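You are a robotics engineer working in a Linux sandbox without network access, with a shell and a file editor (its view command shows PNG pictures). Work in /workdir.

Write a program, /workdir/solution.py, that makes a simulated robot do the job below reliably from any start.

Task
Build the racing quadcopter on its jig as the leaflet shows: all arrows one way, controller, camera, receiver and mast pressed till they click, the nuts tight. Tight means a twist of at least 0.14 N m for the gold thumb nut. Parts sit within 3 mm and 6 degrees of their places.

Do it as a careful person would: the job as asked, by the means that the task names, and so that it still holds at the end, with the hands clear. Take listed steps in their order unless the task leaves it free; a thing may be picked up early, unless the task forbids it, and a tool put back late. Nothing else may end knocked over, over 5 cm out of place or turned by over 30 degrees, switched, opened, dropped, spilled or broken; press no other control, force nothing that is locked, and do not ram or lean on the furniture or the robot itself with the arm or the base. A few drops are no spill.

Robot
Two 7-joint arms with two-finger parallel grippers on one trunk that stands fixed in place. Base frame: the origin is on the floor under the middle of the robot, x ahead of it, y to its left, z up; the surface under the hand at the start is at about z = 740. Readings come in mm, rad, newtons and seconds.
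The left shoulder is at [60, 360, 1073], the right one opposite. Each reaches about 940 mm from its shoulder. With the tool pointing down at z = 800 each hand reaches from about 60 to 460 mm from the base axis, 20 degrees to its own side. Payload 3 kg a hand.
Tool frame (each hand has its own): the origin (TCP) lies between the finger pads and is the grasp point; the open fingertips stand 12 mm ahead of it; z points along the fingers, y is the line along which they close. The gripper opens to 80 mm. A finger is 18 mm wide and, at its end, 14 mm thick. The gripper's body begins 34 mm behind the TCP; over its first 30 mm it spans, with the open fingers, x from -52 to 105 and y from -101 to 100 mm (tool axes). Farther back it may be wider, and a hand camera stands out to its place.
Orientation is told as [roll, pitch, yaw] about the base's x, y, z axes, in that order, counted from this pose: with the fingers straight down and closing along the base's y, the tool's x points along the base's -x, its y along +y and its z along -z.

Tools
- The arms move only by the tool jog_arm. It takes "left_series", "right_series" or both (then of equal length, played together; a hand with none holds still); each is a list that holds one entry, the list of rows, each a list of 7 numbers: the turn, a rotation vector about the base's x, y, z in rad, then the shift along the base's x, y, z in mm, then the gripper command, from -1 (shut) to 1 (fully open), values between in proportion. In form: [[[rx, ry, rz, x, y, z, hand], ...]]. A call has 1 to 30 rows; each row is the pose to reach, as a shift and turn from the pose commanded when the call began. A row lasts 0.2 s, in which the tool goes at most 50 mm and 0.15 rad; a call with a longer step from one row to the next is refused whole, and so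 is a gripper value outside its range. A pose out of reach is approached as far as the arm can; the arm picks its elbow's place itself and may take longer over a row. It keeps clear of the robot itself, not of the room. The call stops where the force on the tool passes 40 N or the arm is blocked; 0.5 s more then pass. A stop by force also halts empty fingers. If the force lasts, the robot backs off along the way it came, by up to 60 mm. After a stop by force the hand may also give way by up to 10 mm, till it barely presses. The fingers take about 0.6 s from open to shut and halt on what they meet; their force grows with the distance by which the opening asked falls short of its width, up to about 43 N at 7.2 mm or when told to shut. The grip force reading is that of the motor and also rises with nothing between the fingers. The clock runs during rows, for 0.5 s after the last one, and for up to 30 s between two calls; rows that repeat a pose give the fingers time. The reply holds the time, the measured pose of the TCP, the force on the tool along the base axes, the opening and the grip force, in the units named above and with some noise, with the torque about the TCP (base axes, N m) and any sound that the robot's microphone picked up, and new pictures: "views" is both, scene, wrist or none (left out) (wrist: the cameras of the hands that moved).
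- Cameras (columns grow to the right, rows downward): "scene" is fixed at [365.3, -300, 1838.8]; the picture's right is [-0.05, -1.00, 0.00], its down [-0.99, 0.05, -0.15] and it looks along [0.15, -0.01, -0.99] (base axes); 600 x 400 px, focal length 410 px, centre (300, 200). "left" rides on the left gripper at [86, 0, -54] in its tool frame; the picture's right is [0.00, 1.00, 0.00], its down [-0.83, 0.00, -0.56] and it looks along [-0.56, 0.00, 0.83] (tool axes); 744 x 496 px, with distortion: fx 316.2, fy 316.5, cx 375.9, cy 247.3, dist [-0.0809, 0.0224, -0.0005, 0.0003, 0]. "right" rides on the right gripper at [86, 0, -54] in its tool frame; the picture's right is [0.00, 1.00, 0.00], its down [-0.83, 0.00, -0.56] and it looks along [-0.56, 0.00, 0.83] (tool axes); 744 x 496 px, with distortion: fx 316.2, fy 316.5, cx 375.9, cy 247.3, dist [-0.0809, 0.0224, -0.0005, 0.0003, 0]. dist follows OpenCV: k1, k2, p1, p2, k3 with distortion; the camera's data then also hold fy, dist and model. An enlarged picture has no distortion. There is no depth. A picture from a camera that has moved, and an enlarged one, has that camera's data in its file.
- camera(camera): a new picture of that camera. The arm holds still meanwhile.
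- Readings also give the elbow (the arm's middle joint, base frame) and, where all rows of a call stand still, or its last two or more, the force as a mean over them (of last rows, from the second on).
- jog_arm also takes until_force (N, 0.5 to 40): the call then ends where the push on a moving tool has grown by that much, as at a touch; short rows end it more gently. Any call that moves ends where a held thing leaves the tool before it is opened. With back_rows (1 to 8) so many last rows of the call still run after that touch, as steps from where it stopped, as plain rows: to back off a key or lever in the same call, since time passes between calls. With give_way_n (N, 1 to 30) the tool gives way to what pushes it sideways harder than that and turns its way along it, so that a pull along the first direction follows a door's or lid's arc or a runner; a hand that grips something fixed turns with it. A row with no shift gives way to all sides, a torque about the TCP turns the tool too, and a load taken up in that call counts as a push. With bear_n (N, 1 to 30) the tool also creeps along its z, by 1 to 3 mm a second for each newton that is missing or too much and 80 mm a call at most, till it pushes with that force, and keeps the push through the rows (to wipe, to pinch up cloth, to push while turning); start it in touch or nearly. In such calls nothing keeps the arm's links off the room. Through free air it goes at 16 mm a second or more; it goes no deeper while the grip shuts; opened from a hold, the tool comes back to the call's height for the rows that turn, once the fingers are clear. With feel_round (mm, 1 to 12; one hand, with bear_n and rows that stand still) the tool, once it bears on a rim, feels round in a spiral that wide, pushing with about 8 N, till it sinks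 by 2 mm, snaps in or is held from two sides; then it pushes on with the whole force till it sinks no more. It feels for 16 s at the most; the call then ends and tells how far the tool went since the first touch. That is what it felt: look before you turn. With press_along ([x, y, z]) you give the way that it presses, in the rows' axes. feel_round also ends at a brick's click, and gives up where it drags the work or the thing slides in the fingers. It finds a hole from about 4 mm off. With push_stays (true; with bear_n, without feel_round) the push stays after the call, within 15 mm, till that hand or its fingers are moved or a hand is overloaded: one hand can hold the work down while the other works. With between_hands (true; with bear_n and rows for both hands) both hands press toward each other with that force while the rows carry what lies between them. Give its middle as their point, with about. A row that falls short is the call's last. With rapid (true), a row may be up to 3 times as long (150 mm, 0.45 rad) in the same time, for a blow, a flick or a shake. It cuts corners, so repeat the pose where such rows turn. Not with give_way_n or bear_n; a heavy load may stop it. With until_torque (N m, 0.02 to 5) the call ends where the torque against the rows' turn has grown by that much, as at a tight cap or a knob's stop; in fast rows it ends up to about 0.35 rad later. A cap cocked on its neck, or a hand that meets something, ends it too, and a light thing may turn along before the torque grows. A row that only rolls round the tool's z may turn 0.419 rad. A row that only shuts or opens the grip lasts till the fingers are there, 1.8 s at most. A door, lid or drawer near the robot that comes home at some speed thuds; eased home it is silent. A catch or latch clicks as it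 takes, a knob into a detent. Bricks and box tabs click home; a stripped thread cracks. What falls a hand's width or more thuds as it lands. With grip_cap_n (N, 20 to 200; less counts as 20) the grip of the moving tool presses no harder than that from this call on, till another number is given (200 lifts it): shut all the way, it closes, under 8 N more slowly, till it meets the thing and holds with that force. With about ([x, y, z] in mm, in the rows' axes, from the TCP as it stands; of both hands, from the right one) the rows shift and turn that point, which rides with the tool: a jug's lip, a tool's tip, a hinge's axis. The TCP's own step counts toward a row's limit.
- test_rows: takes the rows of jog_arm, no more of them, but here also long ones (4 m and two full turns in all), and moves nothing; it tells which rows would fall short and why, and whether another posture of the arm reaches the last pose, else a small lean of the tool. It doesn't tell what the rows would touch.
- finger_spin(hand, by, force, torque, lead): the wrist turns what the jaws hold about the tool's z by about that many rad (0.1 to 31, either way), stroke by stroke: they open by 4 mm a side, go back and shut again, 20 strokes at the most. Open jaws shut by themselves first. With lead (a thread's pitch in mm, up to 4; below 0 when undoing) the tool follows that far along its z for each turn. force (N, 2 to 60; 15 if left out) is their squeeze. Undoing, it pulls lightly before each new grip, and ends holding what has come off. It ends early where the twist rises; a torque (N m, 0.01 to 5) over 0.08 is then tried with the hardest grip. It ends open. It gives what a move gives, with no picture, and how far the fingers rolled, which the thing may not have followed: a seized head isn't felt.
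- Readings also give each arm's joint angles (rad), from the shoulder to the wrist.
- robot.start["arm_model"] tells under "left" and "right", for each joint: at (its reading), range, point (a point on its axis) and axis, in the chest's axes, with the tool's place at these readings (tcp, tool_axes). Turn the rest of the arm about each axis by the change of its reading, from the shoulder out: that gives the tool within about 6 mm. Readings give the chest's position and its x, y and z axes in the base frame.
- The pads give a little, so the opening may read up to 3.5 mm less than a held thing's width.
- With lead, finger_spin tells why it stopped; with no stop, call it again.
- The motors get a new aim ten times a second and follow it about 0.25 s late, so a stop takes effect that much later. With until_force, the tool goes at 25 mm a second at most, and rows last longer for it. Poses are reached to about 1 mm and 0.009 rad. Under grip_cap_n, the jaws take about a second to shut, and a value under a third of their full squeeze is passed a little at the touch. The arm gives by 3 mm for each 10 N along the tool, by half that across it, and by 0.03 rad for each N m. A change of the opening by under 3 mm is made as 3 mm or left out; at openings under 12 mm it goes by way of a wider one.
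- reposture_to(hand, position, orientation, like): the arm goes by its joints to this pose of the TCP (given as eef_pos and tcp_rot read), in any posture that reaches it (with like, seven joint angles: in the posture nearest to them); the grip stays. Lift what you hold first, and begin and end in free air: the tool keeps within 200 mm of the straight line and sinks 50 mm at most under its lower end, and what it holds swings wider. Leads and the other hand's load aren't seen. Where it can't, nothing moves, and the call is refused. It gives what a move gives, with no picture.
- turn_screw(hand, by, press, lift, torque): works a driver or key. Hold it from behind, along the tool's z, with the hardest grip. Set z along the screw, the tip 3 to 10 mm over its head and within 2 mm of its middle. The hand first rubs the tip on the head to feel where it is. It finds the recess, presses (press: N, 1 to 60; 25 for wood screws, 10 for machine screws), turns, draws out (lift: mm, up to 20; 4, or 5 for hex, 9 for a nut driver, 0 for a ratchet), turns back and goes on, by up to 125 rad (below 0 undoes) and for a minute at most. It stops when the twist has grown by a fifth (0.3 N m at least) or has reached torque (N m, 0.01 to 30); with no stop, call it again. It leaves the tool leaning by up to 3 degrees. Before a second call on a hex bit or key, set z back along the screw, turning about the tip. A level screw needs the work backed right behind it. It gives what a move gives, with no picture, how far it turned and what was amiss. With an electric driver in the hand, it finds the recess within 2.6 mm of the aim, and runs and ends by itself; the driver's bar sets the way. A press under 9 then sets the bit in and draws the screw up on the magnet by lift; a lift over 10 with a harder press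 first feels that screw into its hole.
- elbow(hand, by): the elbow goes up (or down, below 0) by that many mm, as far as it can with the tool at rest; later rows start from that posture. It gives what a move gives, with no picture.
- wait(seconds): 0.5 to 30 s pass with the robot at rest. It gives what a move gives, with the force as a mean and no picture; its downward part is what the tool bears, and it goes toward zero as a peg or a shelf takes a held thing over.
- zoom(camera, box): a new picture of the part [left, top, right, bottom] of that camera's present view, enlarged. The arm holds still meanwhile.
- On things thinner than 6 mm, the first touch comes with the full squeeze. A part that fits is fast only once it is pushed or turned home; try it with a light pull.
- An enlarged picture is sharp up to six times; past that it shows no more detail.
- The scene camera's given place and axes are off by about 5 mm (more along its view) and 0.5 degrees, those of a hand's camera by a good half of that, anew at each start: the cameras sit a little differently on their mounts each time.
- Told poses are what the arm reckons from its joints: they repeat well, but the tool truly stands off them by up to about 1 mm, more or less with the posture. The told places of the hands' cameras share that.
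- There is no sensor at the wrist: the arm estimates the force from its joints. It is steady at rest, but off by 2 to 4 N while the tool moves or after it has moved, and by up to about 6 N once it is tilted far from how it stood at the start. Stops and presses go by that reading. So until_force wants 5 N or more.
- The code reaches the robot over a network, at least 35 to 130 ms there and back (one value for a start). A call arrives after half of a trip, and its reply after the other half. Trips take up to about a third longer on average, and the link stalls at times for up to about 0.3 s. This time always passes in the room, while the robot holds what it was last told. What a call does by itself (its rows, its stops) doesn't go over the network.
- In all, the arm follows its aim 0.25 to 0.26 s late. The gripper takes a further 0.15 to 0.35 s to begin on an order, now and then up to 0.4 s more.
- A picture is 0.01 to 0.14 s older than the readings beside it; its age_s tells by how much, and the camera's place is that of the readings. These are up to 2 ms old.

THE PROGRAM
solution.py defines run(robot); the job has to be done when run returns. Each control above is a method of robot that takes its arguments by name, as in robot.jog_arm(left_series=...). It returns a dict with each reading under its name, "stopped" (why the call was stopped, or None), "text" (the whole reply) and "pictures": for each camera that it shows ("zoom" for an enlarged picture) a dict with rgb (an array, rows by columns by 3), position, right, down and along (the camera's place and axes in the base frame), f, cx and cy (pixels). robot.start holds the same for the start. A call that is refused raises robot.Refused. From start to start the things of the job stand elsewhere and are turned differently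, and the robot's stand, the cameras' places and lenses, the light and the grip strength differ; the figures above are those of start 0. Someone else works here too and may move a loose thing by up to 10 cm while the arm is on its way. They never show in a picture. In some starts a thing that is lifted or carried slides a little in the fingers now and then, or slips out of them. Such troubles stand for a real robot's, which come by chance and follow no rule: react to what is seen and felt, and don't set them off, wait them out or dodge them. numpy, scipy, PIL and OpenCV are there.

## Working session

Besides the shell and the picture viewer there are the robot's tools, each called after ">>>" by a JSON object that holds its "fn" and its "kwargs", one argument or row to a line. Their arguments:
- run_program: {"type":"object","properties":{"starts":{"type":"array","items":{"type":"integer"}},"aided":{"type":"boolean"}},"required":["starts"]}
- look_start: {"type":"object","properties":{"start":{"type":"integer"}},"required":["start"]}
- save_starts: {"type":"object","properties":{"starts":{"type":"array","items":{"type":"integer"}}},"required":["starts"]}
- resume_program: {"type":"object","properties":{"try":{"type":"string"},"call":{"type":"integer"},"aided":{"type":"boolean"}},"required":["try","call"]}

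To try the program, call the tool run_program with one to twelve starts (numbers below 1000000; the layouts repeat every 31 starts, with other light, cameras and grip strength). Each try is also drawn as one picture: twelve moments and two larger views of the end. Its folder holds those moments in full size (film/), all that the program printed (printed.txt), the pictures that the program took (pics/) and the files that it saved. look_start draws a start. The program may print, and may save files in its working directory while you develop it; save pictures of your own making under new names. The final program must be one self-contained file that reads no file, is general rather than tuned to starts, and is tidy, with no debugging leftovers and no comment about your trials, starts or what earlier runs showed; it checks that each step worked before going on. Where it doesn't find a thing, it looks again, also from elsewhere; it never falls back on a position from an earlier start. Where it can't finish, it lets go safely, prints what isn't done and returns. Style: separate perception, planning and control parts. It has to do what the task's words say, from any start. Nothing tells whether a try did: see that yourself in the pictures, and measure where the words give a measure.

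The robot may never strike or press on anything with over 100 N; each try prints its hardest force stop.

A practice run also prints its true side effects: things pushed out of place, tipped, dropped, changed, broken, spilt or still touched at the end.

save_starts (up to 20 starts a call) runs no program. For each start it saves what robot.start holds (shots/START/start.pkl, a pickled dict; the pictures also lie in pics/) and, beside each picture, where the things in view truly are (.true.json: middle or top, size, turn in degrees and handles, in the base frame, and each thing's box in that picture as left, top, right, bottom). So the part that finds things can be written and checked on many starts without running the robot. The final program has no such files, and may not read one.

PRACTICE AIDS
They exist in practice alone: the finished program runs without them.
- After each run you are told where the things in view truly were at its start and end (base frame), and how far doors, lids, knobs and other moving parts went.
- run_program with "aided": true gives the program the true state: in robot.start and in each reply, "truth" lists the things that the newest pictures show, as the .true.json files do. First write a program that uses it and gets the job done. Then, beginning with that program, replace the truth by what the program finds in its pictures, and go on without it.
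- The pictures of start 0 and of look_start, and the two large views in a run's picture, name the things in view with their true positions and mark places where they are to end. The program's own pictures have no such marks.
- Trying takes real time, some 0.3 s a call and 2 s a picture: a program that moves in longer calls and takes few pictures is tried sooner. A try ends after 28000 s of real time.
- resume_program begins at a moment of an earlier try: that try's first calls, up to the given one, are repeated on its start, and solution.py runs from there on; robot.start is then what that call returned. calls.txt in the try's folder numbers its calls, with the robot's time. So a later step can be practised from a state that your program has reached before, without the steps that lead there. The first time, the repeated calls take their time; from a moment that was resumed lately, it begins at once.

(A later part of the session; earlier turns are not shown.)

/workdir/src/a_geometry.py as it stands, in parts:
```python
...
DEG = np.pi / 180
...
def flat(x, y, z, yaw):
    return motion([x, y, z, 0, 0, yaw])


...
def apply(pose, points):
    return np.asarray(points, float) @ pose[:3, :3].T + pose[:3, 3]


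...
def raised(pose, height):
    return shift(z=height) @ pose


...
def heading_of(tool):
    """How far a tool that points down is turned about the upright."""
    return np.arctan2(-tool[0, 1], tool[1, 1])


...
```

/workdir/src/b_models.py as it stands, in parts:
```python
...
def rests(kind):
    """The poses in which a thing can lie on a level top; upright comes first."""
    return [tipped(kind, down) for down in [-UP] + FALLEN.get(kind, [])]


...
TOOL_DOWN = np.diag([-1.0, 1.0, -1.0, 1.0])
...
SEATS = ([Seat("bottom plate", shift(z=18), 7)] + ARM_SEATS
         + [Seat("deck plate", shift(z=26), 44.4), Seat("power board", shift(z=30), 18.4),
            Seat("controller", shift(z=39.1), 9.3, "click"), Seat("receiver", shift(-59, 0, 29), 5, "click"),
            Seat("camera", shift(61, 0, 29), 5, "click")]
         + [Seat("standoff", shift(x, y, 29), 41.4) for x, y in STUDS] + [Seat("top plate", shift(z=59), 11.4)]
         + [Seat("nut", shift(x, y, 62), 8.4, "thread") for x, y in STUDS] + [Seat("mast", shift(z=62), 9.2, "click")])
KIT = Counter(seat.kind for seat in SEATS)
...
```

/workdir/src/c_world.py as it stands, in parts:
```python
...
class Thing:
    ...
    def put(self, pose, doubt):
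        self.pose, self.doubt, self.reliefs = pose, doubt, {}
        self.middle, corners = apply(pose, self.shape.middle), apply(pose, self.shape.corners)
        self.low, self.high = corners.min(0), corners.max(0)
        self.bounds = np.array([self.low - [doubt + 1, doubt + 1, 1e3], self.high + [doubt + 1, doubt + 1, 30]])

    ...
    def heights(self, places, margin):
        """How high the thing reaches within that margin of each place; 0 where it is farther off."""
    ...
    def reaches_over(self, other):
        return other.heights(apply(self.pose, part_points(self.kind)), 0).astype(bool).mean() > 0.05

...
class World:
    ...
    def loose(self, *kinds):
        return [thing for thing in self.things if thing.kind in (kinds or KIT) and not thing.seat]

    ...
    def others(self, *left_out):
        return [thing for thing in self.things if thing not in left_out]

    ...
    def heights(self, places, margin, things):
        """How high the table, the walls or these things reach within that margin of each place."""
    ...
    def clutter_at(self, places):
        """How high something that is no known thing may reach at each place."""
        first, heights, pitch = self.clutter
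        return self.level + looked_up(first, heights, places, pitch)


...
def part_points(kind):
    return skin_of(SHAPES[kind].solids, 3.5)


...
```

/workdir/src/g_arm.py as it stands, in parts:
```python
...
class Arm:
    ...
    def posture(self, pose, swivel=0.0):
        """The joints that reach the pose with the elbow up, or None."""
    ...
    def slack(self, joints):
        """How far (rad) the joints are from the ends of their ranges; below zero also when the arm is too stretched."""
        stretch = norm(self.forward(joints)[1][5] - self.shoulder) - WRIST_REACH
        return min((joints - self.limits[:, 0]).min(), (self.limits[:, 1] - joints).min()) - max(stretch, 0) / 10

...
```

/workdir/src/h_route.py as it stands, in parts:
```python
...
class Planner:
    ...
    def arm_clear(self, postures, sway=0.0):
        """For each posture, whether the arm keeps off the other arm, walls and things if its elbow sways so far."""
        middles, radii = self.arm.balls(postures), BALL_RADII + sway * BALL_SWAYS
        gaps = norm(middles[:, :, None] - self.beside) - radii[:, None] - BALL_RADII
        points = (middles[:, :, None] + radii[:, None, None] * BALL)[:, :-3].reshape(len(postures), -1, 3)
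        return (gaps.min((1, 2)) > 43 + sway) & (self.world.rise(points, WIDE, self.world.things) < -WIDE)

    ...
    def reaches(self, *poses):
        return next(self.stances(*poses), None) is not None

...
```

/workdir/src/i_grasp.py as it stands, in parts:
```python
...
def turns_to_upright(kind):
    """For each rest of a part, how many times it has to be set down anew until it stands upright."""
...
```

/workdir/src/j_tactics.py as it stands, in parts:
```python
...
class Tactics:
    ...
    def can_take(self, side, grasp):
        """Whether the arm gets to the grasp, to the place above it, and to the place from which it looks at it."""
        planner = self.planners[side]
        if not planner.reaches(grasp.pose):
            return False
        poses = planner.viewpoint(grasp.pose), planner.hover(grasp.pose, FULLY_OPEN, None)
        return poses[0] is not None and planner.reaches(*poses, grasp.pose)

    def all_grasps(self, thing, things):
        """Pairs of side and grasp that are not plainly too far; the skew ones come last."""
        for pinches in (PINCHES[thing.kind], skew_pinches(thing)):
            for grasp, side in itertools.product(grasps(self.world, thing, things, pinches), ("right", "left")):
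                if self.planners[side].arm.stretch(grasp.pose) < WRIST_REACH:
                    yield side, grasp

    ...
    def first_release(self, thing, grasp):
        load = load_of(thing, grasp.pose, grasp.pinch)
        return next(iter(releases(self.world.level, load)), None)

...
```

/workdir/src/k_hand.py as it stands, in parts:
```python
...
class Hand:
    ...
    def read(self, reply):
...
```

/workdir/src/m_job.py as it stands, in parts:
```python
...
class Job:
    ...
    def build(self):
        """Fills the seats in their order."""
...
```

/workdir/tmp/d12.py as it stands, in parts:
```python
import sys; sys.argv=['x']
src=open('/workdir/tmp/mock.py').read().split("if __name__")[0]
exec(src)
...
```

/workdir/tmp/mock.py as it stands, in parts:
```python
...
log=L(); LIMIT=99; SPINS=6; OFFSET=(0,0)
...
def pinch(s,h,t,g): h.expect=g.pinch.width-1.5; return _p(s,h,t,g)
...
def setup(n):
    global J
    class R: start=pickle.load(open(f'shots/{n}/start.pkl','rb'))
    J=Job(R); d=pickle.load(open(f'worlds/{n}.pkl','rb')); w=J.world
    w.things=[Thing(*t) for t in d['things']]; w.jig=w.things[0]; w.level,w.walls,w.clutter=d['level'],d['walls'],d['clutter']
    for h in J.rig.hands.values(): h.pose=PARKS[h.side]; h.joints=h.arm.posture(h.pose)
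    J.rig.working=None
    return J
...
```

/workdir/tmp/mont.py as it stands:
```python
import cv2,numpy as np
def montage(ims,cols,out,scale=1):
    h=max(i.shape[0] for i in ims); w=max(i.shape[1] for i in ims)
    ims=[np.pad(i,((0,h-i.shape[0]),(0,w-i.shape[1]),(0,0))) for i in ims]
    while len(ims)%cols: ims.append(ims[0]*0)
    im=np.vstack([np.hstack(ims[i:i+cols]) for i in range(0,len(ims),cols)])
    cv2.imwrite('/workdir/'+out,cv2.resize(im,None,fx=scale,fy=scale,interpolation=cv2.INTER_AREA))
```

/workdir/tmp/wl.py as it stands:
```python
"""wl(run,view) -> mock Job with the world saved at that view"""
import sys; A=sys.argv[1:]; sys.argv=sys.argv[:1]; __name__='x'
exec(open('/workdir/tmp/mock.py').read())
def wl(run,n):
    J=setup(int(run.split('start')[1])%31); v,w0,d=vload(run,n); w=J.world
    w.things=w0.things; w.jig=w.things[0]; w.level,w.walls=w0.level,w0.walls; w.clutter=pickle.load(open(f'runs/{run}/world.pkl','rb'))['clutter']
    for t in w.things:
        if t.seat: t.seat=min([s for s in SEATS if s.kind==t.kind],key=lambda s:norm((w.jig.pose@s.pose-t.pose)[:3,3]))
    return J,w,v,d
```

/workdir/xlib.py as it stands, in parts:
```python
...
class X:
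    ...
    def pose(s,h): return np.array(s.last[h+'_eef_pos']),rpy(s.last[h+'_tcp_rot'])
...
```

```bash
cd /workdir; cat tmp/mock.py; cat tmp/load.py; head -40 tmp/d24.py; ls tmp/*.py | tr '\n' ' '; cat src/c_*
```

```text
"""kinematic stand-in for the robot: python3 tmp/mock.py [-v] layouts"""
exec(open('/workdir/tmp/load.py').read())
V='-v' in sys.argv
class L:
    t=0; notes=[]
    def __call__(s,*a):
        if a[0]=='take' and (a[3]!='direct' or abs(a[7])>8): s.notes.append(f"{a[1].replace(' ','')[:7]}:{a[2][0]}{dict(direct='',skew='~',relay='>')[a[3]]}"+(f"{a[7]}" if abs(a[7])>8 else '')+(f"!{a[9]}" if a[9]>688 else ''))
        if a[0]=='stroke': s.notes.append(f'HOE({a[1]},{norm(a[3]):.0f},{a[4]},{a[5]})')
        if V and a[0] in('take','set down','stroke','blocked','tidy'): print(*a,flush=True)
    def say(s,*a): print('   !',*a,flush=True)
    def __getattr__(s,k): return lambda *a:None
log=L(); LIMIT=99; SPINS=6; OFFSET=(0,0)
def jog(h,steps,**o):
    p0=h.pose; h.stopped=None
    for st in steps:
        q=h.arm.track(h.joints,moved(p0,np.array(st)))
        if q is None or h.arm.slack(q)<-0.9: print('   ! IK fail',h.side,moved(p0,np.array(st))[:3,3]); break
        h.joints=q; h.pose=moved(p0,np.array(st))
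    log.t+=.2*len(steps)+.6; h.width=h.opening if h.opening else h.expect
def use(h,tool,**a):
    h.stopped='torque asked for'
    if tool=='reposture_to':
        q=np.array(a['like']); log.t+=.9+1.31*np.abs(q-h.joints).max(); h.joints=q; h.pose=h.arm.forward(q)[0]; h.stopped=None
        if V and abs(q[2])>.1: print('   swivel',q[2])
Hand.jog=jog; Hand.use=use
_p=Handler.pinch
def pinch(s,h,t,g): h.expect=g.pinch.width-1.5; return _p(s,h,t,g)
Handler.pinch=pinch
def inspect(s,h,t):
    t.put(t.pose,.4)
    for o in s.world.loose():
        if o.doubt>1 and norm(o.middle-t.middle)<45: o.put(o.pose,.8)
    return True
Scout.inspect=inspect; Scout.measure_load=lambda s,h,v=None:True; Scout.finds_seated=lambda *a:True; Scout.take_stock=lambda *a:None
Handler.press_home=lambda *a:True
def search(s,kind,near=None): raise Unfinished('search '+kind)
Scout.search=search
def again(s,t,near):
    if not s.look_at(near): print('   ! no view',near)
    t.put(t.pose,1.5)
Scout.find_again=again; Scout.review=lambda s,t:t.put(t.pose,1.5)
class FV:
    def behind(s,b): return s
Hand.look=lambda h,a=None:FV(); build_fit=lambda w,v:Fit(w.jig.pose,1)
def setup(n):
    global J
    class R: start=pickle.load(open(f'shots/{n}/start.pkl','rb'))
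    J=Job(R); d=pickle.load(open(f'worlds/{n}.pkl','rb')); w=J.world
    w.things=[Thing(*t) for t in d['things']]; w.jig=w.things[0]; w.level,w.walls,w.clutter=d['level'],d['walls'],d['clutter']
    for h in J.rig.hands.values(): h.pose=PARKS[h.side]; h.joints=h.arm.posture(h.pose)
    J.rig.working=None
    return J
if __name__=='__main__':
  for n in [int(a) for a in sys.argv[1:] if a[0]!='-']:
    setup(n); t0=time.time(); log.t=0; log.notes=[]; print('==',n,flush=True)
    try:
        J.build()
        J.withdraw()
    except Unfinished as e: print('   FAILED',e,20-len(J.world.open_seats()))
    print('  ',' '.join(log.notes),f'sim {log.t:.0f} cpu {time.time()-t0:.0f}',flush=True)
import sys,pickle,glob,json,time,os
sys.path[:0]=['/workdir/tmp','/workdir']
log=lambda *a:None
for f_ in sorted(glob.glob('/workdir/src/[a-y]_*.py')): exec(compile(open(f_).read(),f_,'exec'))
from mont import montage
np.set_printoptions(suppress=True,precision=2,linewidth=170)
def campose(p):
    T=np.eye(4); R=np.array([p['right'],p['down'],p['along']]).T; u,_,v=np.linalg.svd(R); T[:3,:3]=u@v; T[:3,3]=p['position']; return T
def draw(view,items,most=1500,gamma=.7,scale=1):
    im=(255*(view.rgb[:,:,::-1]/255.)**gamma).astype('u1').copy()
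    if scale!=1: im=cv2.resize(im,None,fx=scale,fy=scale,interpolation=cv2.INTER_CUBIC)
    for sh,T in items:
        for p in outline(sh,T,view,most)[1]: cv2.circle(im,tuple((((p+.5)*scale-.5)*16).astype(int)),11,(0,255,0),-1,cv2.LINE_AA,4)
    return im
NAMES={'bottom plate':'bottom plate','orange motor arm':'orange arm','white motor arm':'white arm','grey deck plate':'deck plate','blue power board':'power board','purple standoff':'standoff','top plate':'top plate','red flight controller':'controller','yellow nose camera':'camera','green tail receiver':'receiver','white compass mast':'mast','gold thumb nut':'nut'}
def truepose(t):
    k=NAMES[t['name']]; return k,shift(*t['centre'])@turn(0,0,t['yaw']*DEG)@(turn(np.pi/2,0,0) if k=='camera' and t['tilt']>80 else np.eye(4))@shift(*-SHAPES[k].middle)
def vload(run,n):
    d=pickle.load(open(f'/workdir/runs/{run}/v{n:03d}.pkl','rb')); pic=dict(d['pic'],rgb=cv2.imdecode(d['rgb'],1))
    v=View(pic,d['camera'],[(hand_shape(round(d['width'])),d['tool'])],d['neutral'])
    w=World(d['level']); w.walls=d['walls']
    for k,p,db,s in d['things']:
        t=Thing(k,p,db); t.seat=s or None; w.things.append(t)
    if w.things: w.jig=w.things[0]
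    return v,w,d
def vshow(run,ns,out='tmp/o.png',cols=3,over=True):
    ims=[]
    for n in ns:
        v,w,d=vload(run,n); it=[(t.shape,d['tool']@d['load'][1] if d['load'] and False else t.pose) for t in w.things]
        if d['load']: it.append((SHAPES[d['load'][0]],d['tool']@d['load'][1]))
        im=draw(v,it if over else [],400); im=cv2.resize(im,(620,414),interpolation=cv2.INTER_AREA); cv2.putText(im,str(n),(5,20),0,.7,(0,255,255),2); ims.append(im)
    while len(ims)%cols and len(ims)>cols: ims.append(ims[0]*0)
    cv2.imwrite('/workdir/'+out,np.vstack([np.hstack(ims[i:i+cols]) for i in range(0,len(ims),cols)]))
"""detection after drops: d24.py RUN:VIEW:KIND ..."""
exec(open('/workdir/tmp/wl.py').read())
for a in A:
    run,n,kind=a.split(':'); run=run.replace('/','_start'); n=int(n); kind=[k for k in KIT if k.startswith(kind)][0]
    J,w,v,d=wl(run,n); vs=[vload(run,k)[0] for k in range(n,n+3)]
    tr=min([x for x in d['truth'] if NAMES.get(x['name'])==kind and not any(t.kind==kind and norm(t.middle-x['centre'])<8 for t in w.things)],key=lambda x:norm(x['centre']-w.jig.middle))
    before=len(w.things); t0=time.time(); w.hints=[]
    notes=[]; l0=log
    class L2:
        def __call__(s,*a): notes.append(a[2:])
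    log=L2(); find_parts(w,vs,[kind],True); log=l0
    new=w.things[before:]
    print(a,tr['centre'],tr['yaw'],tr['tilt'],'->',[(round(norm(t.middle-tr['centre']),1),round(yaw_of(t.pose)/DEG),round(tilt_of(t.pose)/DEG)) for t in new],notes,f'{time.time()-t0:.1f}s',flush=True)
tmp/am.py tmp/balls.py tmp/bf.py tmp/bf2.py tmp/built.py tmp/cases.py tmp/cf.py tmp/ci.py tmp/clr.py tmp/cm.py tmp/col.py tmp/d1.py tmp/d10.py tmp/d11.py tmp/d12.py tmp/d13.py tmp/d2.py tmp/d20.py tmp/d21.py tmp/d22.py tmp/d23.py tmp/d24.py tmp/d25.py tmp/d26.py tmp/d3.py tmp/d4.py tmp/d5.py tmp/d6.py tmp/d7.py tmp/d8.py tmp/d9.py tmp/det.py tmp/dims.py tmp/drops.py tmp/e1.py tmp/e2.py tmp/e3.py tmp/e4.py tmp/ed1.py tmp/ed2.py tmp/ev.py tmp/fd.py tmp/fd2.py tmp/feas.py tmp/fh.py tmp/fing.py tmp/fing2.py tmp/fit1.py tmp/fit2.py tmp/fit3.py tmp/flips.py tmp/flips2.py tmp/h1.py tmp/h2.py tmp/h3.py tmp/h4.py tmp/hf.py tmp/holes.py tmp/hs.py tmp/jig.py tmp/joint.py tmp/joint2.py tmp/joint3.py tmp/joint4.py tmp/load.py tmp/m0.py tmp/mkworld.py tmp/mock.py tmp/mont.py tmp/mv.py tmp/mv3.py tmp/patchw.py tmp/pm.py tmp/prof.py tmp/rect.py tmp/st.py tmp/sub.py tmp/sv.py tmp/sv2.py tmp/sw.py tmp/sw2.py tmp/sw3.py tmp/t1.py tmp/top.py tmp/unused.py tmp/vs.py tmp/wall.py tmp/why.py tmp/why2.py tmp/wl.py tmp/wmap.py tmp/wrap.py # =====================================================================================
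# The world: what stands where, and how high the hand has to be to clear it
# =====================================================================================

TIGHT, WIDE, ROOMY = 1.2, 4.0, 12.0  # sideways margins: for the fingers, for the rest of the hand, and on the way
Load = namedtuple("Load", "thing hold pinch")  # a part in the hand, its pose in the tool's frame, and where it is held


def looked_up(first, heights, places, pitch=1.0):
    """The heights of a grid with an empty border, at these places."""
    rows, columns = (np.clip(places[..., k] / pitch - first[k] + 0.5, 0, heights.shape[k] - 1).astype(np.intp)
                     for k in (0, 1))
    return heights[rows, columns]


class Thing:
    """Something on the table; doubt is how far off (mm) its pose may be."""

    def __init__(self, kind, pose, doubt):
        self.kind, self.shape, self.seat = kind, SHAPES[kind], None
        self.put(pose, doubt)

    def put(self, pose, doubt):
        self.pose, self.doubt, self.reliefs = pose, doubt, {}
        self.middle, corners = apply(pose, self.shape.middle), apply(pose, self.shape.corners)
        self.low, self.high = corners.min(0), corners.max(0)
        self.bounds = np.array([self.low - [doubt + 1, doubt + 1, 1e3], self.high + [doubt + 1, doubt + 1, 30]])

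    @property
    def body(self):
        return self.shape, self.pose

    def heights(self, places, margin):
        """How high the thing reaches within that margin of each place; 0 where it is farther off."""
        if not self.reliefs:
            first, top, _, _ = self.shape.relief(self.pose)
            self.reliefs[0] = first, np.maximum(top, 0)
        grow = round(margin + self.doubt) if margin else 0
        if grow not in self.reliefs:
            first, top = self.reliefs[0]
            disc = cv2.getStructuringElement(cv2.MORPH_ELLIPSE, (2 * grow + 1,) * 2)
            self.reliefs[grow] = first - grow, cv2.dilate(np.pad(top, grow), disc)
        return looked_up(*self.reliefs[grow], places)

    def hides(self, point, eye):
        back = inverse(self.pose)
        return self.shape.hides(apply(back, [point]), apply(back, eye), 8)[0]

    def reaches_over(self, other):
        return other.heights(apply(self.pose, part_points(self.kind)), 0).astype(bool).mean() > 0.05

    def lies_on(self, other):
        if (self.low[:2] > other.high[:2]).any() or (self.high[:2] < other.low[:2]).any():
            return False
        first, _, owner, foot = self.shape.relief(self.pose)
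        below = other.heights(np.argwhere(owner >= 0) + first, 0)
        gaps = (foot[owner >= 0] - below)[below > 0]
        return len(gaps) > 8 and np.median(gaps) > -2.5


class World:
    def __init__(self, level):
        self.level, self.things, self.walls, self.jig = level, [], [], None
        self.hints, self.misses, self.random = [], [], np.random.default_rng(0)
        self.clutter = np.zeros(2), np.zeros((1, 1), np.float32), 1.0

    def loose(self, *kinds):
        return [thing for thing in self.things if thing.kind in (kinds or KIT) and not thing.seat]

    def fixed(self):
        return [thing for thing in self.things if thing.kind not in KIT or thing.seat]

    def others(self, *left_out):
        return [thing for thing in self.things if thing not in left_out]

    def missing(self, kind):
        return KIT[kind] - sum(thing.kind == kind for thing in self.things)

    def mistakable(self, kind):
        """The parts that may pass for one of this kind: the loose ones, and the seated ones of its colour."""
        return [thing for thing in self.things if thing.kind in KIT and (not thing.seat or alike(thing.kind, kind))]

    def misses_at(self, thing, pinch):
        """How often a pinch of this sort has failed on a part where it lies now."""
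        return sum((kind, other.axis, other.width) == (thing.kind, pinch.axis, pinch.width)
                   and norm(place - thing.middle) < 25 for kind, other, place in self.misses)

    def in_work_area(self, place):
        x, y, _ = place - self.jig.middle
        within_walls = all(place @ out < distance for out, distance in self.walls)
        return within_walls and place[0] > 245 and x < 420 and abs(y) < 560

    def occupant(self, seat):
        return next((thing for thing in self.things if thing.seat is seat), None)

    def open_seats(self, *kinds):
        return [seat for seat in SEATS if seat.kind in (kinds or KIT) and not self.occupant(seat)]

    def finished_build(self):
        return [Thing(seat.kind, self.jig.pose @ seat.pose, 0.0) for seat in SEATS]

    def to_come(self, seat):
        """The parts that will be built in between now and this seat's turn."""
        earlier = itertools.takewhile(lambda pair: pair[0] is not seat, zip(SEATS, self.finished_build))
        return [thing for other, thing in earlier if not self.occupant(other)]

    def heights(self, places, margin, things):
        """How high the table, the walls or these things reach within that margin of each place."""
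        heights = np.full(places.shape[:-1], self.level, np.float32)
        low, high = places.min(-2), places.max(-2)
        bounds = np.array([thing.bounds for thing in things]).reshape(-1, 2, 3)[..., :places.shape[-1]]
        nears = ((bounds[:, 0] - margin < high[..., None, :]) & (bounds[:, 1] + margin > low[..., None, :])).all(-1).T
        for thing, near in itertools.compress(zip(things, nears), nears.any(tuple(range(1, nears.ndim)))):
            heights[near] = np.maximum(heights[near], thing.heights(places[..., :2][near], margin))
        for (x, y, _), distance in self.walls:
            if np.maximum(low[..., :2] * (x, y), high[..., :2] * (x, y)).sum(-1).max() > distance - margin:
                heights[x * places[..., 0] + y * places[..., 1] > distance - margin] = 1e4
        return heights

    def rise(self, points, margin, things):
        """How far each set of points has to go up to be over all that is within the margin; far below zero, a bound."""
        return np.maximum((self.heights(points, margin, things) - points[..., 2]).max(-1), -30)

    def clutter_at(self, places):
        """How high something that is no known thing may reach at each place."""
        first, heights, pitch = self.clutter
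        return self.level + looked_up(first, heights, places, pitch)


def skin_of(solids, spacing):
    """Points over the outside of these solids."""
    points = np.vstack([solid.skin(spacing) for solid in solids])
    return points[np.min([solid.gaps(points) for solid in solids], axis=0) > -1]


@functools.cache
def part_points(kind):
    return skin_of(SHAPES[kind].solids, 3.5)


PAD = box(-9, 9, 0, 14.3, -5.3, 12)
FINGER_POINTS = skin_of([Solid(corners) for corners in (PAD, finger_solids(0)[2], palm_solids(0)[0])], 2.6)
PALM_POINTS = skin_of([Solid(corners) for corners in palm_solids(0)[2:]], 8.0)
PALM_POINTS = PALM_POINTS[(PALM_POINTS[:, 2] > -99) | (norm(PALM_POINTS[:, :2]) > 45)]


def finger_points(width):
    one = FINGER_POINTS + [0, width / 2, 0]
    return np.vstack([one, one * [-1, -1, 1]])


def finger_rise(world, poses, width, things, margin=TIGHT):
    return world.rise(placed(poses, finger_points(width)), margin, things) + 0.3


def palm_rise(world, poses, things, margin=WIDE):
    return world.rise(placed(poses, PALM_POINTS), margin, things) + 2.5


def hand_rise(world, poses, width, things, margin=TIGHT):
    return np.maximum(finger_rise(world, poses, width, things, margin), palm_rise(world, poses, things))
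```

```bash
cd /workdir; cat tmp/flips2.py; cat tmp/why2.py | head -30; cat > tmp/f3.py <<'EOF'
src=open('/workdir/tmp/mock.py').read().split("if __name__")[0]; exec(src)
V=True
J=setup(25); w=J.world; LIMIT=1
for t in w.things:
    if t.kind=='bottom plate': P=t
    if t.kind=='white arm' and t.middle[0]>880: t.put(flat(395,81,w.level,-174*DEG)@rests(t.kind)[0],1.5)
for yaw in (-26,26,154):
    P.seat=None; P.put(flat(300,368,w.level,yaw*DEG)@rests('bottom plate')[1],1.5)
    print('yaw',yaw,turns_to_upright('bottom plate'))
    gs=list(J.tactics.all_grasps(P,w.others(P))); print(len(gs),[(s,round(g.cost,1),g.pinch.point,J.tactics.can_take(s,g),(r:=J.tactics.first_release(P,g)) and r.turns) for s,g in gs][:40])
    try: J.build()
    except Unfinished as e: print('FAILED',e)
EOF
export OMP_NUM_THREADS=1; python3 tmp/f3.py 2>&1 | cut -c1-1800
```

```text
exec(open('/workdir/tmp/load.py').read())
for r,n,k,s0,tt,t0 in pickle.load(open('tmp/flips.pkl','rb')):
    if k not in FLIPS or (r.endswith('118') and n>113): continue
    v,w,d=vload('runs/'[5:]+r,n); th=min(w.loose(k),key=lambda t:norm(t.middle-d['tool'][:3,3]))
    a,b=(resting_fit(w,th,th.pose@f,v) for f in [np.eye(4)]+FLIPS[k])
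    print(f"{r[-3:]}:{n} {k[:3]} T{tt} {round(tilt_of(a.pose)/DEG)}:{a.score:.2f} {round(tilt_of(b.pose)/DEG)}:{b.score:.2f}",end=' | ')
exec(open('/workdir/tmp/feas.py').read().split("for n in [int")[0])
_c=circle
def circle(x,y,r,c=None): return _c(x,y,r,72 if c==24 and r==1 else c)
LEANS=np.array([0,10,20,28,35,42,49,55,-10,-20,-28,-33,-37])*DEG
for n,kind,side in ((30,'standoff','left'),(29,'standoff','left'),(23,'standoff','left'),(8,'standoff','left'),(22,'mast','right'),(22,'mast','left'),(17,'receiver','right')):
    w=wload(n); st=pickle.load(open(f'shots/{n}/start.pkl','rb')); arms={s:Arm(st,s) for s in('left','right')}
    pl={s:Planner(w,arms[s],arms[o].balls(arms[o].posture(PARKS[o]))) for s,o in(('left','right'),('right','left'))}
    fix=[t for t in w.things if t.kind not in KIT]
    t=max(w.loose(kind),key=lambda t:t.middle[0]); t.put(t.pose,.4); print('==',n,kind,t.middle,[ (x.pose[:2,3].round(),round(yaw_of(x.pose)/DEG,1),x.doubt) for x in w.things if x.kind=='leaflet'][0])
    if kind=='receiver': PINCHES[kind]=skew(t)
    out=[]
    for g in grasps(w,t,fix):
        a=arms[side]; q=a.posture(g.pose); h=round(heading_of(g.pose)/DEG); l=-round(np.arcsin(g.pose[2,0])/DEG)
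        if q is None: r='.'
        else:
            m=np.minimum(q-a.limits[:,0],a.limits[:,1]-q)
            r=f'q{m.argmin()+1}' if m.min()<.22 else 'W' if not pl[side].arm_clear(q) else ''
        out.append((round(a.stretch(g.pose)),f'{h}/{-l}{r}'))
    print(' '.join(f'{s}:{r}' for s,r in sorted(out)[:22]))
yaw -26 [0, 2, 1, 1]
86 [('right', np.float64(0.0), (0, 0, 1.5), False, 2), ('left', np.float64(0.0), (0, 0, 1.5), False, 2), ('right', np.float64(0.0), (0, 0, 1.5), False, 2), ('left', np.float64(0.0), (0, 0, 1.5), False, 2), ('right', np.float64(0.2), (9, 0, 1.5), False, 2), ('left', np.float64(0.2), (9, 0, 1.5), False, 2), ('right', np.float64(0.2), (9, 0, 1.5), False, 2), ('left', np.float64(0.2), (9, 0, 1.5), False, 2), ('right', np.float64(0.2), (-9, 0, 1.5), False, 2), ('left', np.float64(0.2), (-9, 0, 1.5), False, 2), ('right', np.float64(0.2), (-9, 0, 1.5), False, 2), ('left', np.float64(0.2), (-9, 0, 1.5), False, 2), ('right', np.float64(0.4), (0, 0, 1.5), False, 2), ('left', np.float64(0.4), (0, 0, 1.5), False, 2), ('right', np.float64(0.4), (0, 0, 1.5), False, 2), ('left', np.float64(0.4), (0, 0, 1.5), False, 2), ('right', np.float64(0.4), (0, 0, 1.5), False, 2), ('left', np.float64(0.4), (0, 0, 1.5), False, 2), ('right', np.float64(0.4), (0, 0, 1.5), False, 2), ('left', np.float64(0.4), (0, 0, 1.5), False, 2), ('right', np.float64(0.6), (9, 0, 1.5), False, 2), ('left', np.float64(0.6), (9, 0, 1.5), False, 2), ('right', np.float64(0.6), (9, 0, 1.5), False, 2), ('left', np.float64(0.6), (9, 0, 1.5), False, 2), ('right', np.float64(0.6), (9, 0, 1.5), False, 2), ('left', np.float64(0.6), (9, 0, 1.5), False, 2), ('right', np.float64(0.6), (9, 0, 1.5), False, 2), ('left', np.float64(0.6), (9, 0, 1.5), False, 2), ('right', np.float64(0.6), (-9, 0, 1.5), False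, 2), ('left', np.float64(0.6), (-9, 0, 1.5), False, 2), ('right', np.float64(0.6), (-9, 0, 1.5), False, 2), ('left', np.float64(0.6), (-9, 0, 1.5), False, 2), ('right', np.float64(0.6), (-9, 0, 1.5), False, 2), ('left', np.float64(0.6), (-9, 0, 1.5), False, 2), ('right', np.float64(0.6), (-9, 0, 1.5), False, 2), ('left', np.float
tidy receiver [ 560. -506.  747.]
take receiver right skew [-0. -0.  8.] 4.28 [ 564.39 -507.89  755.76] 49 120 398
set down receiver [436.14 -94.97 739.42] 48 120
tidy standoff [ 621. -143.  761.]
take standoff right relay [ 0  0 24] 0.0 [ 621.28 -142.65  776.99] 0 51 522
set down standoff [474.6    4.97 739.42] 0 51
tidy standoff [ 683. -163.  761.]
take standoff right relay [ 0  0 24] 0.0 [ 683.45 -162.43  777.21] 1 47 574
set down standoff [409.6  -10.03 739.42] 0 47
blocked bottom plate [300. 368. 766.] ['bottom plate']
FAILED the bottom plate cannot be reached
yaw 26 [0, 2, 1, 1]
74 [('right', np.float64(0.0), (0, 0, 1.5), False, 2), ('left', np.float64(0.0), (0, 0, 1.5), False, 2), ('right', np.float64(0.0), (0, 0, 1.5), False, 2), ('left', np.float64(0.0), (0, 0, 1.5), False, 2), ('right', np.float64(0.2), (9, 0, 1.5), False, 2), ('left', np.float64(0.2), (9, 0, 1.5), False, 2), ('right', np.float64(0.2), (9, 0, 1.5), False, 2), ('left', np.float64(0.2), (9, 0, 1.5), False, 2), ('right', np.float64(0.2), (-9, 0, 1.5), False, 2), ('left', np.float64(0.2), (-9, 0, 1.5), False, 2), ('right', np.float64(0.2), (-9, 0, 1.5), False, 2), ('left', np.float64(0.2), (-9, 0, 1.5), False, 2), ('right', np.float64(0.4), (0, 0, 1.5), False, 2), ('left', np.float64(0.4), (0, 0, 1.5), False, 2), ('left', np.float64(0.4), (0, 0, 1.5), False, 2), ('left', np.float64(0.4), (0, 0, 1.5), False, 2), ('right', np.float64(0.4), (0, 0, 1.5), True, 2), ('left', np.float64(0.4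), (0, 0, 1.5), False, 2), ('right', np.float64(0.6), (9, 0, 1.5), False, 2), ('left', np.float64(0.6), (9, 0, 1.5), False, 2), ('left', np.float64(0.6), (9, 0, 1.5), False, 2), ('left', np.float64(0.6), (9, 0, 1.5), False, 2), ('right', np.float64(0.6), (9, 0, 1.5), False, 2), ('left', np.float64(0.6), (9, 0, 1.5), False, 2), ('right', np.float64(0.6), (-9, 0, 1.5), True, 2), ('left', np.float64(0.6), (-9, 0, 1.5), False, 2), ('left', np.float64(0.6), (-9, 0, 1.5), False, 2), ('left', np.float64(0.6), (-9, 0, 1.5), False, 2), ('right', np.float64(0.6), (-9, 0, 1.5), True, 2), ('left', np.float64(0.6), (-9, 0, 1.5), False, 2), ('left', np.float64(0.7), (0, 0, 1.5), False, 2), ('right', np.float64(0.7), (0, 0, 1.5), True, 2), ('left', np.float64(0.7), (0, 0, 1.5), False, 2), ('right', np.float64(0.7), (0, 0, 1.5), True, 2), ('left', np.float64(0.7), (0, 0, 1.5), False, 2), ('left', np.float64(0.7), (
blocked bottom plate [300. 368. 766.] ['bottom plate']
FAILED the bottom plate cannot be reached
yaw 154 [0, 2, 1, 1]
87 [('right', np.float64(0.0), (0, 0, 1.5), False, 2), ('left', np.float64(0.0), (0, 0, 1.5), False, 2), ('right', np.float64(0.0), (0, 0, 1.5), False, 2), ('left', np.float64(0.0), (0, 0, 1.5), False, 2), ('right', np.float64(0.2), (9, 0, 1.5), False, 2), ('left', np.float64(0.2), (9, 0, 1.5), False, 2), ('right', np.float64(0.2), (9, 0, 1.5), False, 2), ('left', np.float64(0.2), (9, 0, 1.5), False, 2), ('right', np.float64(0.2), (-9, 0, 1.5), False, 2), ('left', np.float64(0.2), (-9, 0, 1.5), False, 2), ('right', np.float64(0.2), (-9, 0, 1.5), False, 2), ('left', np.float64(0.2), (-9, 0, 1.5), False, 2), ('right', np.float64(0.4), (0, 0, 1.5), False, 2), ('left', np.float64(0.4), (0, 0, 1.5), False, 2), ('right', np.float64(0.4), (0, 0, 1.5), False, 2), ('left',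 np.float64(0.4), (0, 0, 1.5), False, 2), ('right', np.float64(0.4), (0, 0, 1.5), False, 2), ('left', np.float64(0.4), (0, 0, 1.5), False, 2), ('right', np.float64(0.4), (0, 0, 1.5), False, 2), ('left', np.float64(0.4), (0, 0, 1.5), False, 2), ('right', np.float64(0.6), (9, 0, 1.5), False, 2), ('left', np.float64(0.6), (9, 0, 1.5), False, 2), ('right', np.float64(0.6), (9, 0, 1.5), False, 2), ('left', np.float64(0.6), (9, 0, 1.5), False, 2), ('right', np.float64(0.6), (9, 0, 1.5), False, 2), ('left', np.float64(0.6), (9, 0, 1.5), False, 2), ('right', np.float64(0.6), (9, 0, 1.5), False, 2), ('left', np.float64(0.6), (9, 0, 1.5), False, 2), ('right', np.float64(0.6), (-9, 0, 1.5), False, 2), ('left', np.float64(0.6), (-9, 0, 1.5), False, 2), ('right', np.float64(0.6), (-9, 0, 1.5), False, 2), ('left', np.float64(0.6), (-9, 0, 1.5), False, 2), ('right', np.float64(0.6), (-9, 0, 1.5), False, 2), ('left', np.float64(0.6), (-9, 0, 1.5), False, 2), ('right', np.float64(0.6), (-9, 0, 1.5), False, 2), ('left', np.float
blocked bottom plate [300. 368. 766.] ['bottom plate']
FAILED the bottom plate cannot be reached
```

```bash
cd /workdir; cat > tmp/f4.py <<'EOF'
src=open('/workdir/tmp/mock.py').read().split("if __name__")[0]; exec(src)
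J=setup(25); w=J.world
P=w.loose('bottom plate')[0]
P.put(flat(300,368,w.level,-26*DEG)@rests('bottom plate')[1],1.5)
print(J.rig.hands['left'].arm.limits)
for s,g in list(J.tactics.all_grasps(P,w.others(P))):
    pl=J.rig.planners[s]; q=pl.arm.posture(g.pose); r=J.tactics.first_release(P,g)
    if g.pinch.point[0] in (9,-9): continue
    print(s,g.pinch.point,round(np.arcsin(g.pose[2,0])/DEG),round(heading_of(g.pose)/DEG),q if q is None else q.round(1),q is not None and round(pl.arm.slack(q),2),q is not None and pl.arm_clear(q[None],8),pl.reaches(g.pose),J.tactics.can_take(s,g),r and r.turns)
# reach map for a plain top-down pinch
for s in ('left','right'):
    pl=J.rig.planners[s]; print(s)
    for x in range(420,239,-30):
        print(x,''.join(str(min(9,sum(pl.reaches(T:=flat(x,y,w.level+12,k*np.pi/4)@TOOL_DOWN,raised(T,60)) for k in range(8)))) for y in range(560,-700,-30)))
EOF
export OMP_NUM_THREADS=1; python3 tmp/f4.py 2>&1 | cut -c1-200
```

```text
[[-2.86  2.86]
 [-1.73  1.73]
 [-2.86  2.86]
 [ 0.1   3.04]
 [-2.86  2.86]
 [-0.58  3.12]
 [-3.65  2.08]]
right (0, 0, 1.5) 0 154 [ 1.3  1.1  0.   1.1 -0.   1.  -1.4] 0.67 [False] False False 2
left (0, 0, 1.5) 0 154 [-0.  -0.   0.   3.2  0.  -0.  -3.6] -0.15 [ True] False False 2
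right (0, 0, 1.5) 0 -26 [ 1.3  1.1  0.   1.1 -0.   1.   1.7] 0.37 [False] False False 2
left (0, 0, 1.5) 0 -26 [-0.  -0.   0.   3.2  0.  -0.  -0.5] -0.15 [ True] False False 2
right (0, 0, 1.5) 15 154 [ 1.3  1.1  0.   1.  -0.3  1.1 -1.2] 0.62 [False] False False 2
left (0, 0, 1.5) 15 154 [0.1 0.1 0.  2.9 2.4 0.1 0.5] 0.11 [ True] True False 2
right (0, 0, 1.5) -15 154 [ 1.2  1.   0.   1.1  0.3  0.9 -1.7] 0.68 [False] False False 2
left (0, 0, 1.5) -15 154 [-0.  -0.   0.   3.  -0.3  0.4 -3.3] -0.01 [ True] False False 2
right (0, 0, 1.5) 15 -26 [1.2 1.  0.  1.1 0.3 0.9 1.5] 0.61 [False] False False 2
left (0, 0, 1.5) 15 -26 [-0.  -0.   0.   3.  -0.3  0.4 -0.2] -0.01 [ True] False False 2
right (0, 0, 1.5) -15 -26 [ 1.3  1.1  0.   1.  -0.3  1.1  1.9] 0.17 [False] False False 2
left (0, 0, 1.5) -15 -26 [ 0.1  0.1  0.   2.9  2.4  0.1 -2.7] 0.11 [ True] True False 2
right (0, 0, 1.5) -26 154 [ 1.2  1.1  0.   1.1  0.6  1.  -1.8] 0.67 [False] False False 2
left (0, 0, 1.5) -26 154 [ 0.   0.   0.   2.9 -0.3  0.6 -3.3] 0.11 [ True] False False 2
right (0, 0, 1.5) -26 -26 [ 1.4  1.2  0.   0.9 -0.5  1.2  2. ] 0.07 [False] False False 2
left (0, 0, 1.5) -26 -26 [ 0.  -0.   0.   3.   2.5  0.3 -2.9] 0.03 [ True] False False 2
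right (0, 0, 1.5) 28 154 [ 1.4  1.2  0.   0.9 -0.5  1.2 -1.1] 0.53 [False] False False 2
left (0, 0, 1.5) 28 154 [-0.  -0.   0.   3.   2.5  0.4  0.2] 0.02 [ True] False False 2
right (0, 0, 1.5) 28 -26 [1.2 1.1 0.  1.1 0.6 1.  1.3] 0.66 [False] False False 2
left (0, 0, 1.5) 28 -26 [ 0.   0.   0.   2.9 -0.3  0.7 -0.1] 0.13 [ True] True True 2
right (0, 0, 1.5) -34 154 [ 1.1  1.1  0.   1.1  0.7  1.1 -1.9] 0.64 [False] True True 2
left (0, 0, 1.5) -34 154 [ 0.1  0.1  0.   2.8 -0.3  0.8 -3.3] 0.21 [ True] True True 2
left (0, 0, 1.5) -34 -26 [-0.1 -0.   0.   3.1  2.5  0.5 -3. ] -0.04 [ True] False False 2
left (0, 0, 1.5) 40 154 [-0.2 -0.   0.   3.1  2.4  0.6  0.1] -0.08 [ True] False False 2
right (0, 0, 1.5) 40 -26 [1.1 1.1 0.  1.1 0.8 1.1 1.1] 0.62 [False] True True 2
left (0, 0, 1.5) 40 -26 [ 0.1  0.2  0.   2.8 -0.3  0.9 -0.1] 0.28 [ True] True True 2
left (0, 0, 1.5) 49 154 [-0.4 -0.   0.   3.2  2.3  0.9 -0. ] -0.13 [ True] False False 2
right (0, 0, 1.5) 49 -26 [1.1 1.1 0.  1.  0.9 1.2 1.1] 0.58 [False] True True 2
left (0, 0, 1.5) 49 -26 [ 0.1  0.2  0.   2.7 -0.3  1.1 -0.1] 0.38 [ True] True True 2
left
420 888888778888888888888888000000000000000000
390 888877000778888888888888000000000000000000
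360 870000881000788888888888000000000000000000
330 700088888888007778888888800000000000000000
300 888000000008800778888888800000000000000000
270 880000000000080088888888880000000000000000
240 800000000000008008888888888000000000000000
right
420 000000000888888888888888888877778887000000
390 000000000888888888888888888876000776000000
360 000000000888888888888888870000880000000000
330 000000000888888888888777700588880000000000
300 000000000888888888888870888000000000000000
270 000000000888888888888873880000000000000000
240 000000008888888888888700800000000000000000
```

```bash
cd /workdir; cat > solution.py <<'EOF'
exec(open('/workdir/dev.py').read())
LIMIT=1
EOF
cat > tmp/f5.py <<'EOF'
src=open('/workdir/tmp/mock.py').read().split("if __name__")[0]; exec(src)
rng=np.random.default_rng(int(sys.argv[1])); kind=sys.argv[2]; rr=[int(a) for a in sys.argv[3].split(',')]; N=int(sys.argv[4])
for i in range(N):
    n=int(rng.integers(31)); J=setup(n); w=J.world; t0=time.time(); log.notes=[]
    J.tidy=lambda s:None
    k0=[s.kind for s in SEATS].index(kind); LIMIT=k0+1
    for s in SEATS[:k0]:
        t=w.loose(s.kind)[0]; t.put(w.jig.pose@s.pose,0); t.seat=s
    P=w.loose(kind)[0]; w.things=[t for t in w.things if t is P or t.seat or t.kind not in KIT or not t.reaches_over(w.jig)]
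    r=rr[i%len(rr)]
    while True:
        T=flat(rng.uniform(300,800),rng.uniform(-500,400),w.level,rng.uniform(-3.14,3.14))@rests(kind)[r]
        pts=apply(T,part_points(kind))
        if w.heights(pts[:,:2],2,w.others(P)).max()<w.level+1 and w.clutter_at(pts).max()<w.level+1: break
    P.put(T,1.5); m=P.middle.round()
    try: J.build(); res='ok'
    except Unfinished as e: res='FAILED '+str(e)
    print(n,r,m,res,' '.join(log.notes),f'cpu {time.time()-t0:.0f}',flush=True)
EOF
export OMP_NUM_THREADS=1; timeout 500 python3 tmp/f5.py 0 "bottom plate" 2,3 8 2>&1 | cut -c1-200
```

```text
26 2 [317. 157. 767.] ok bottomp:r>-26 cpu 2
19 3 [ 494. -378.  766.] ok bottomp:r>55 cpu 2
26 2 [ 329. -197.  767.] ok bottomp:r>-26 cpu 1
16 3 [ 326. -136.  766.] ok bottomp:l>-26 cpu 1
29 2 [400. 348. 766.] ok bottomp:l>-26 cpu 2
2 3 [353.  66. 767.] ok bottomp:r>-26 cpu 1
12 2 [357. 156. 766.] ok bottomp:r>-26 cpu 1
13 3 [ 413. -388.  766.] ok bottomp:r>-26 cpu 1
```

>>> {"fn": "run_program", "kwargs": {
  "starts": [273],
  "aided": true
}}

```text
start 273: the program ran to its end; ended at 247 s after 195 calls; force stops 0; side effects: none; picture: runs/041_start273/film.png
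truly, at the start (base frame, mm): bottom plate middle [846.0, 239.0, 766.0], turned 82.0 degrees; orange motor arm middle [450.0, -192.0, 757.0], turned 148.0 degrees; orange motor arm middle [443.0, -330.0, 757.0], turned 14.0 degrees; white motor arm middle [734.0, -398.0, 757.0], turned -178.0 degrees; white motor arm middle [904.0, -450.0, 757.0], turned -142.0 degrees; grey deck plate middle [755.0, 95.0, 766.0], turned -89.0 degrees; blue power board middle [639.0, -319.0, 744.0], turned -139.0 degrees; purple standoff middle [482.0, 269.0, 755.0], turned 180.0 degrees; purple standoff middle [448.0, 161.0, 755.0], turned -108.0 degrees; purple standoff middle [622.0, -142.0, 761.0], turned -88.0 degrees; purple standoff middle [684.0, -162.0, 761.0], turned 58.0 degrees; top plate middle [563.0, 178.0, 761.0], turned -113.0 degrees; red flight controller middle [619.0, -403.0, 745.0], turned 111.0 degrees; yellow nose camera middle [549.0, -318.0, 749.0], turned -137.0 degrees; green tail receiver middle [560.0, -505.0, 748.0], turned -37.0 degrees; white compass mast middle [753.0, 252.0, 762.0], turned 91.0 degrees
truly, at the end (base frame, mm): bottom plate middle [650.0, -122.0, 784.0], turned -90.0 degrees; orange motor arm middle [450.0, -192.0, 757.0], turned 148.0 degrees; orange motor arm middle [443.0, -330.0, 757.0], turned 14.0 degrees; white motor arm middle [734.0, -398.0, 757.0], turned -178.0 degrees; white motor arm middle [395.0, 81.0, 757.0], turned -172.0 degrees; grey deck plate middle [755.0, 95.0, 766.0], turned -89.0 degrees; blue power board middle [639.0, -319.0, 744.0], turned -139.0 degrees; purple standoff middle [482.0, 269.0, 755.0], turned 180.0 degrees; purple standoff middle [475.0, 6.0, 755.0], turned -88.0 degrees; purple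 standoff middle [410.0, -14.0, 755.0], turned 90.0 degrees; top plate middle [563.0, 178.0, 761.0], turned -113.0 degrees; red flight controller middle [619.0, -403.0, 745.0], turned 111.0 degrees; yellow nose camera middle [549.0, -318.0, 749.0], turned -137.0 degrees; green tail receiver middle [434.0, -90.0, 748.0], turned -60.0 degrees; white compass mast middle [753.0, 252.0, 762.0], turned 91.0 degrees; gold thumb nut middle [637.0, -483.0, 746.0], turned -154.0 degrees
111 dropped standoff [618. -97. 818.]
```

```bash
cd /workdir; grep -n "take bottom plate right" -A32 runs/041_start273/calls_log.txt | cut -c1-170 | tail -24; grep -h "dropped" runs/0[2-4]*_start*/log.txt | grep -v inject | awk '{k=$3" "$4; sub(/ \[.*/,"",k); c[k]++} END{for(k in c) print k,c[k]}'; cat tmp/drops.py
```

```text
398-   jog right n=1 last=[ 0.  0.  0.  0.  0.  0. -1.] {'grip_cap_n': 60.0}
399-   -> 225.8 r [359.5 -57.1 753.4] F[-0.7 -2.4  3.1] w57.4 q[-0.26  1.53]   
400- 225.8 gripped 57.4 58
401-   jog right n=3 last=[ 0.  0.  0.  0.  0. 12. -1.] {}
402-   -> 227.0 r [359.8 -57.7 765.7] F[-0.8 -2.7  0.3] w57.4 q[-0.31  1.56]   
403-   jog right n=1 last=[ 0.  0.  0.  0.  0. 20. -1.] {}
404-   -> 227.8 r [359.1 -57.8 785. ] F[-1.5 -1.1  0.9] w57.4 q[-0.38  1.61]   
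405-   view 33
406- 227.8   held bottom plate 0.83 [ 0.32 -0.03 -0.35 -0.06  0.09 -0.35] 0.83 [ 0.33 -0.03 -0.39 -0.05  0.1  -0.35]
407-   jog right n=1 last=[ 649.96 -119.59  908.15    0.66    0.48   -0.3     1.87    0.18    0.82    1.85] swing
408-   -> 230.0 r [ 650.7 -119.7  908.2] F[-1.4 -0.3  0.5] w57.4 q[-0.3   1.84]   
409-   jog right n=1 last=[ 649.96 -119.59  788.15    0.68    0.72   -0.3     1.84    0.33    0.63    1.75] swing
410-   -> 231.2 r [ 650.1 -119.8  787.8] F[ 0.1 -0.3  2.5] w57.4 q[-0.3   1.75]   
411-   jog right n=1 last=[ 0.    0.    0.   -0.14  0.21 -3.65 -1.  ] {'until_force': 9}
412-   -> 232.0 r [ 650.4 -119.6  784.6] F[-0.5 -1.5  3.4] w57.4 q[-0.3   1.75]   
413-   jog right n=1 last=[ 0.  0.  0.  0.  0.  0. -1.] {}
414-   -> 232.8 r [ 650.4 -119.6  784.8] F[-0.5 -1.6  3.6] w57.4 q[-0.3   1.75]   
415-   view 34
416- 232.8   held bottom plate 0.83 [ 0.07 -0.01 -0.04 -0.    0.05  0.01] 0.83 [ 0.07 -0.01 -0.04 -0.    0.05  0.01]
417- 232.8   build 0.92 [ 0.54 -0.06  0.36  0.07 -0.04 -0.09]
418-   jog right n=1 last=[ 0.    0.   -0.    0.09 -0.15 -2.33 -1.  ] {}
419-   -> 233.9 r [ 650.5 -119.5  782.3] F[-1.3 -1.5  2.9] w57.4 q[-0.29  1.75]   
420-   jog right n=1 last=[ 0.    0.   -0.   -0.01 -0.25 -1.63 -1.  ] {}
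421-   -> 234.7 r [ 650.3 -119.4  780.8] F[-1.4 -1.7  2.3] w57.4 q[-0.29  1.75]   
camera 2
deck plate 35
white arm 68
nut 16
top plate 7
orange arm 83
bottom plate 20
controller 5
receiver 3
standoff 8
power board 7
import glob,re,collections,pickle,os,sys,numpy as np
NAMES={'bottom plate':'bottom plate','orange motor arm':'orange arm','white motor arm':'white arm','grey deck plate':'deck plate','blue power board':'power board','purple standoff':'standoff','top plate':'top plate','red flight controller':'controller','yellow nose camera':'camera','green tail receiver':'receiver','white compass mast':'mast','gold thumb nut':'nut'}
for f in sorted(glob.glob(f'runs/{sys.argv[1]}*/log.txt')):
    run=f.split('/')[1]
    L=open(f).read().split('\n')
    try: jig=pickle.load(open(f'runs/{run}/world.pkl','rb'))['things'][0][1][:2,3]
    except Exception: continue
    for i,l in enumerate(L):
        m=re.search(r' dropped (.*?) \[(.*)\]',l)
        if m and re.search(sys.argv[2],m[1]+(' INJ' if ' inject ' in L[i-1] else ' nat')):
            p=np.array(m[2].split(),float); n=np.linalg.norm(p[:2]-jig)
            v=next((int(x.split()[1]) for x in L[i:] if x.startswith('   view')),None); tr=''
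            if v and os.path.exists(f'runs/{run}/v{v:03d}.pkl'):
                d=pickle.load(open(f'runs/{run}/v{v:03d}.pkl','rb'))
                c=[t for t in d.get('truth') or [] if isinstance(t,dict) and NAMES.get(t['name'])==m[1]]
                c.sort(key=lambda t:np.linalg.norm(np.array(t['centre'][:2])-p[:2]))
                tr=[(t['centre'],t['yaw'],t['tilt']) for t in c[:1]]
            fo=next((x.split('found')[1] for x in L[i:] if ' found '+m[1] in x),'')
            print(run,'INJ' if ' inject ' in L[i-1] else 'nat',m[1],p,round(n),'v',v,tr,'|',fo)
```

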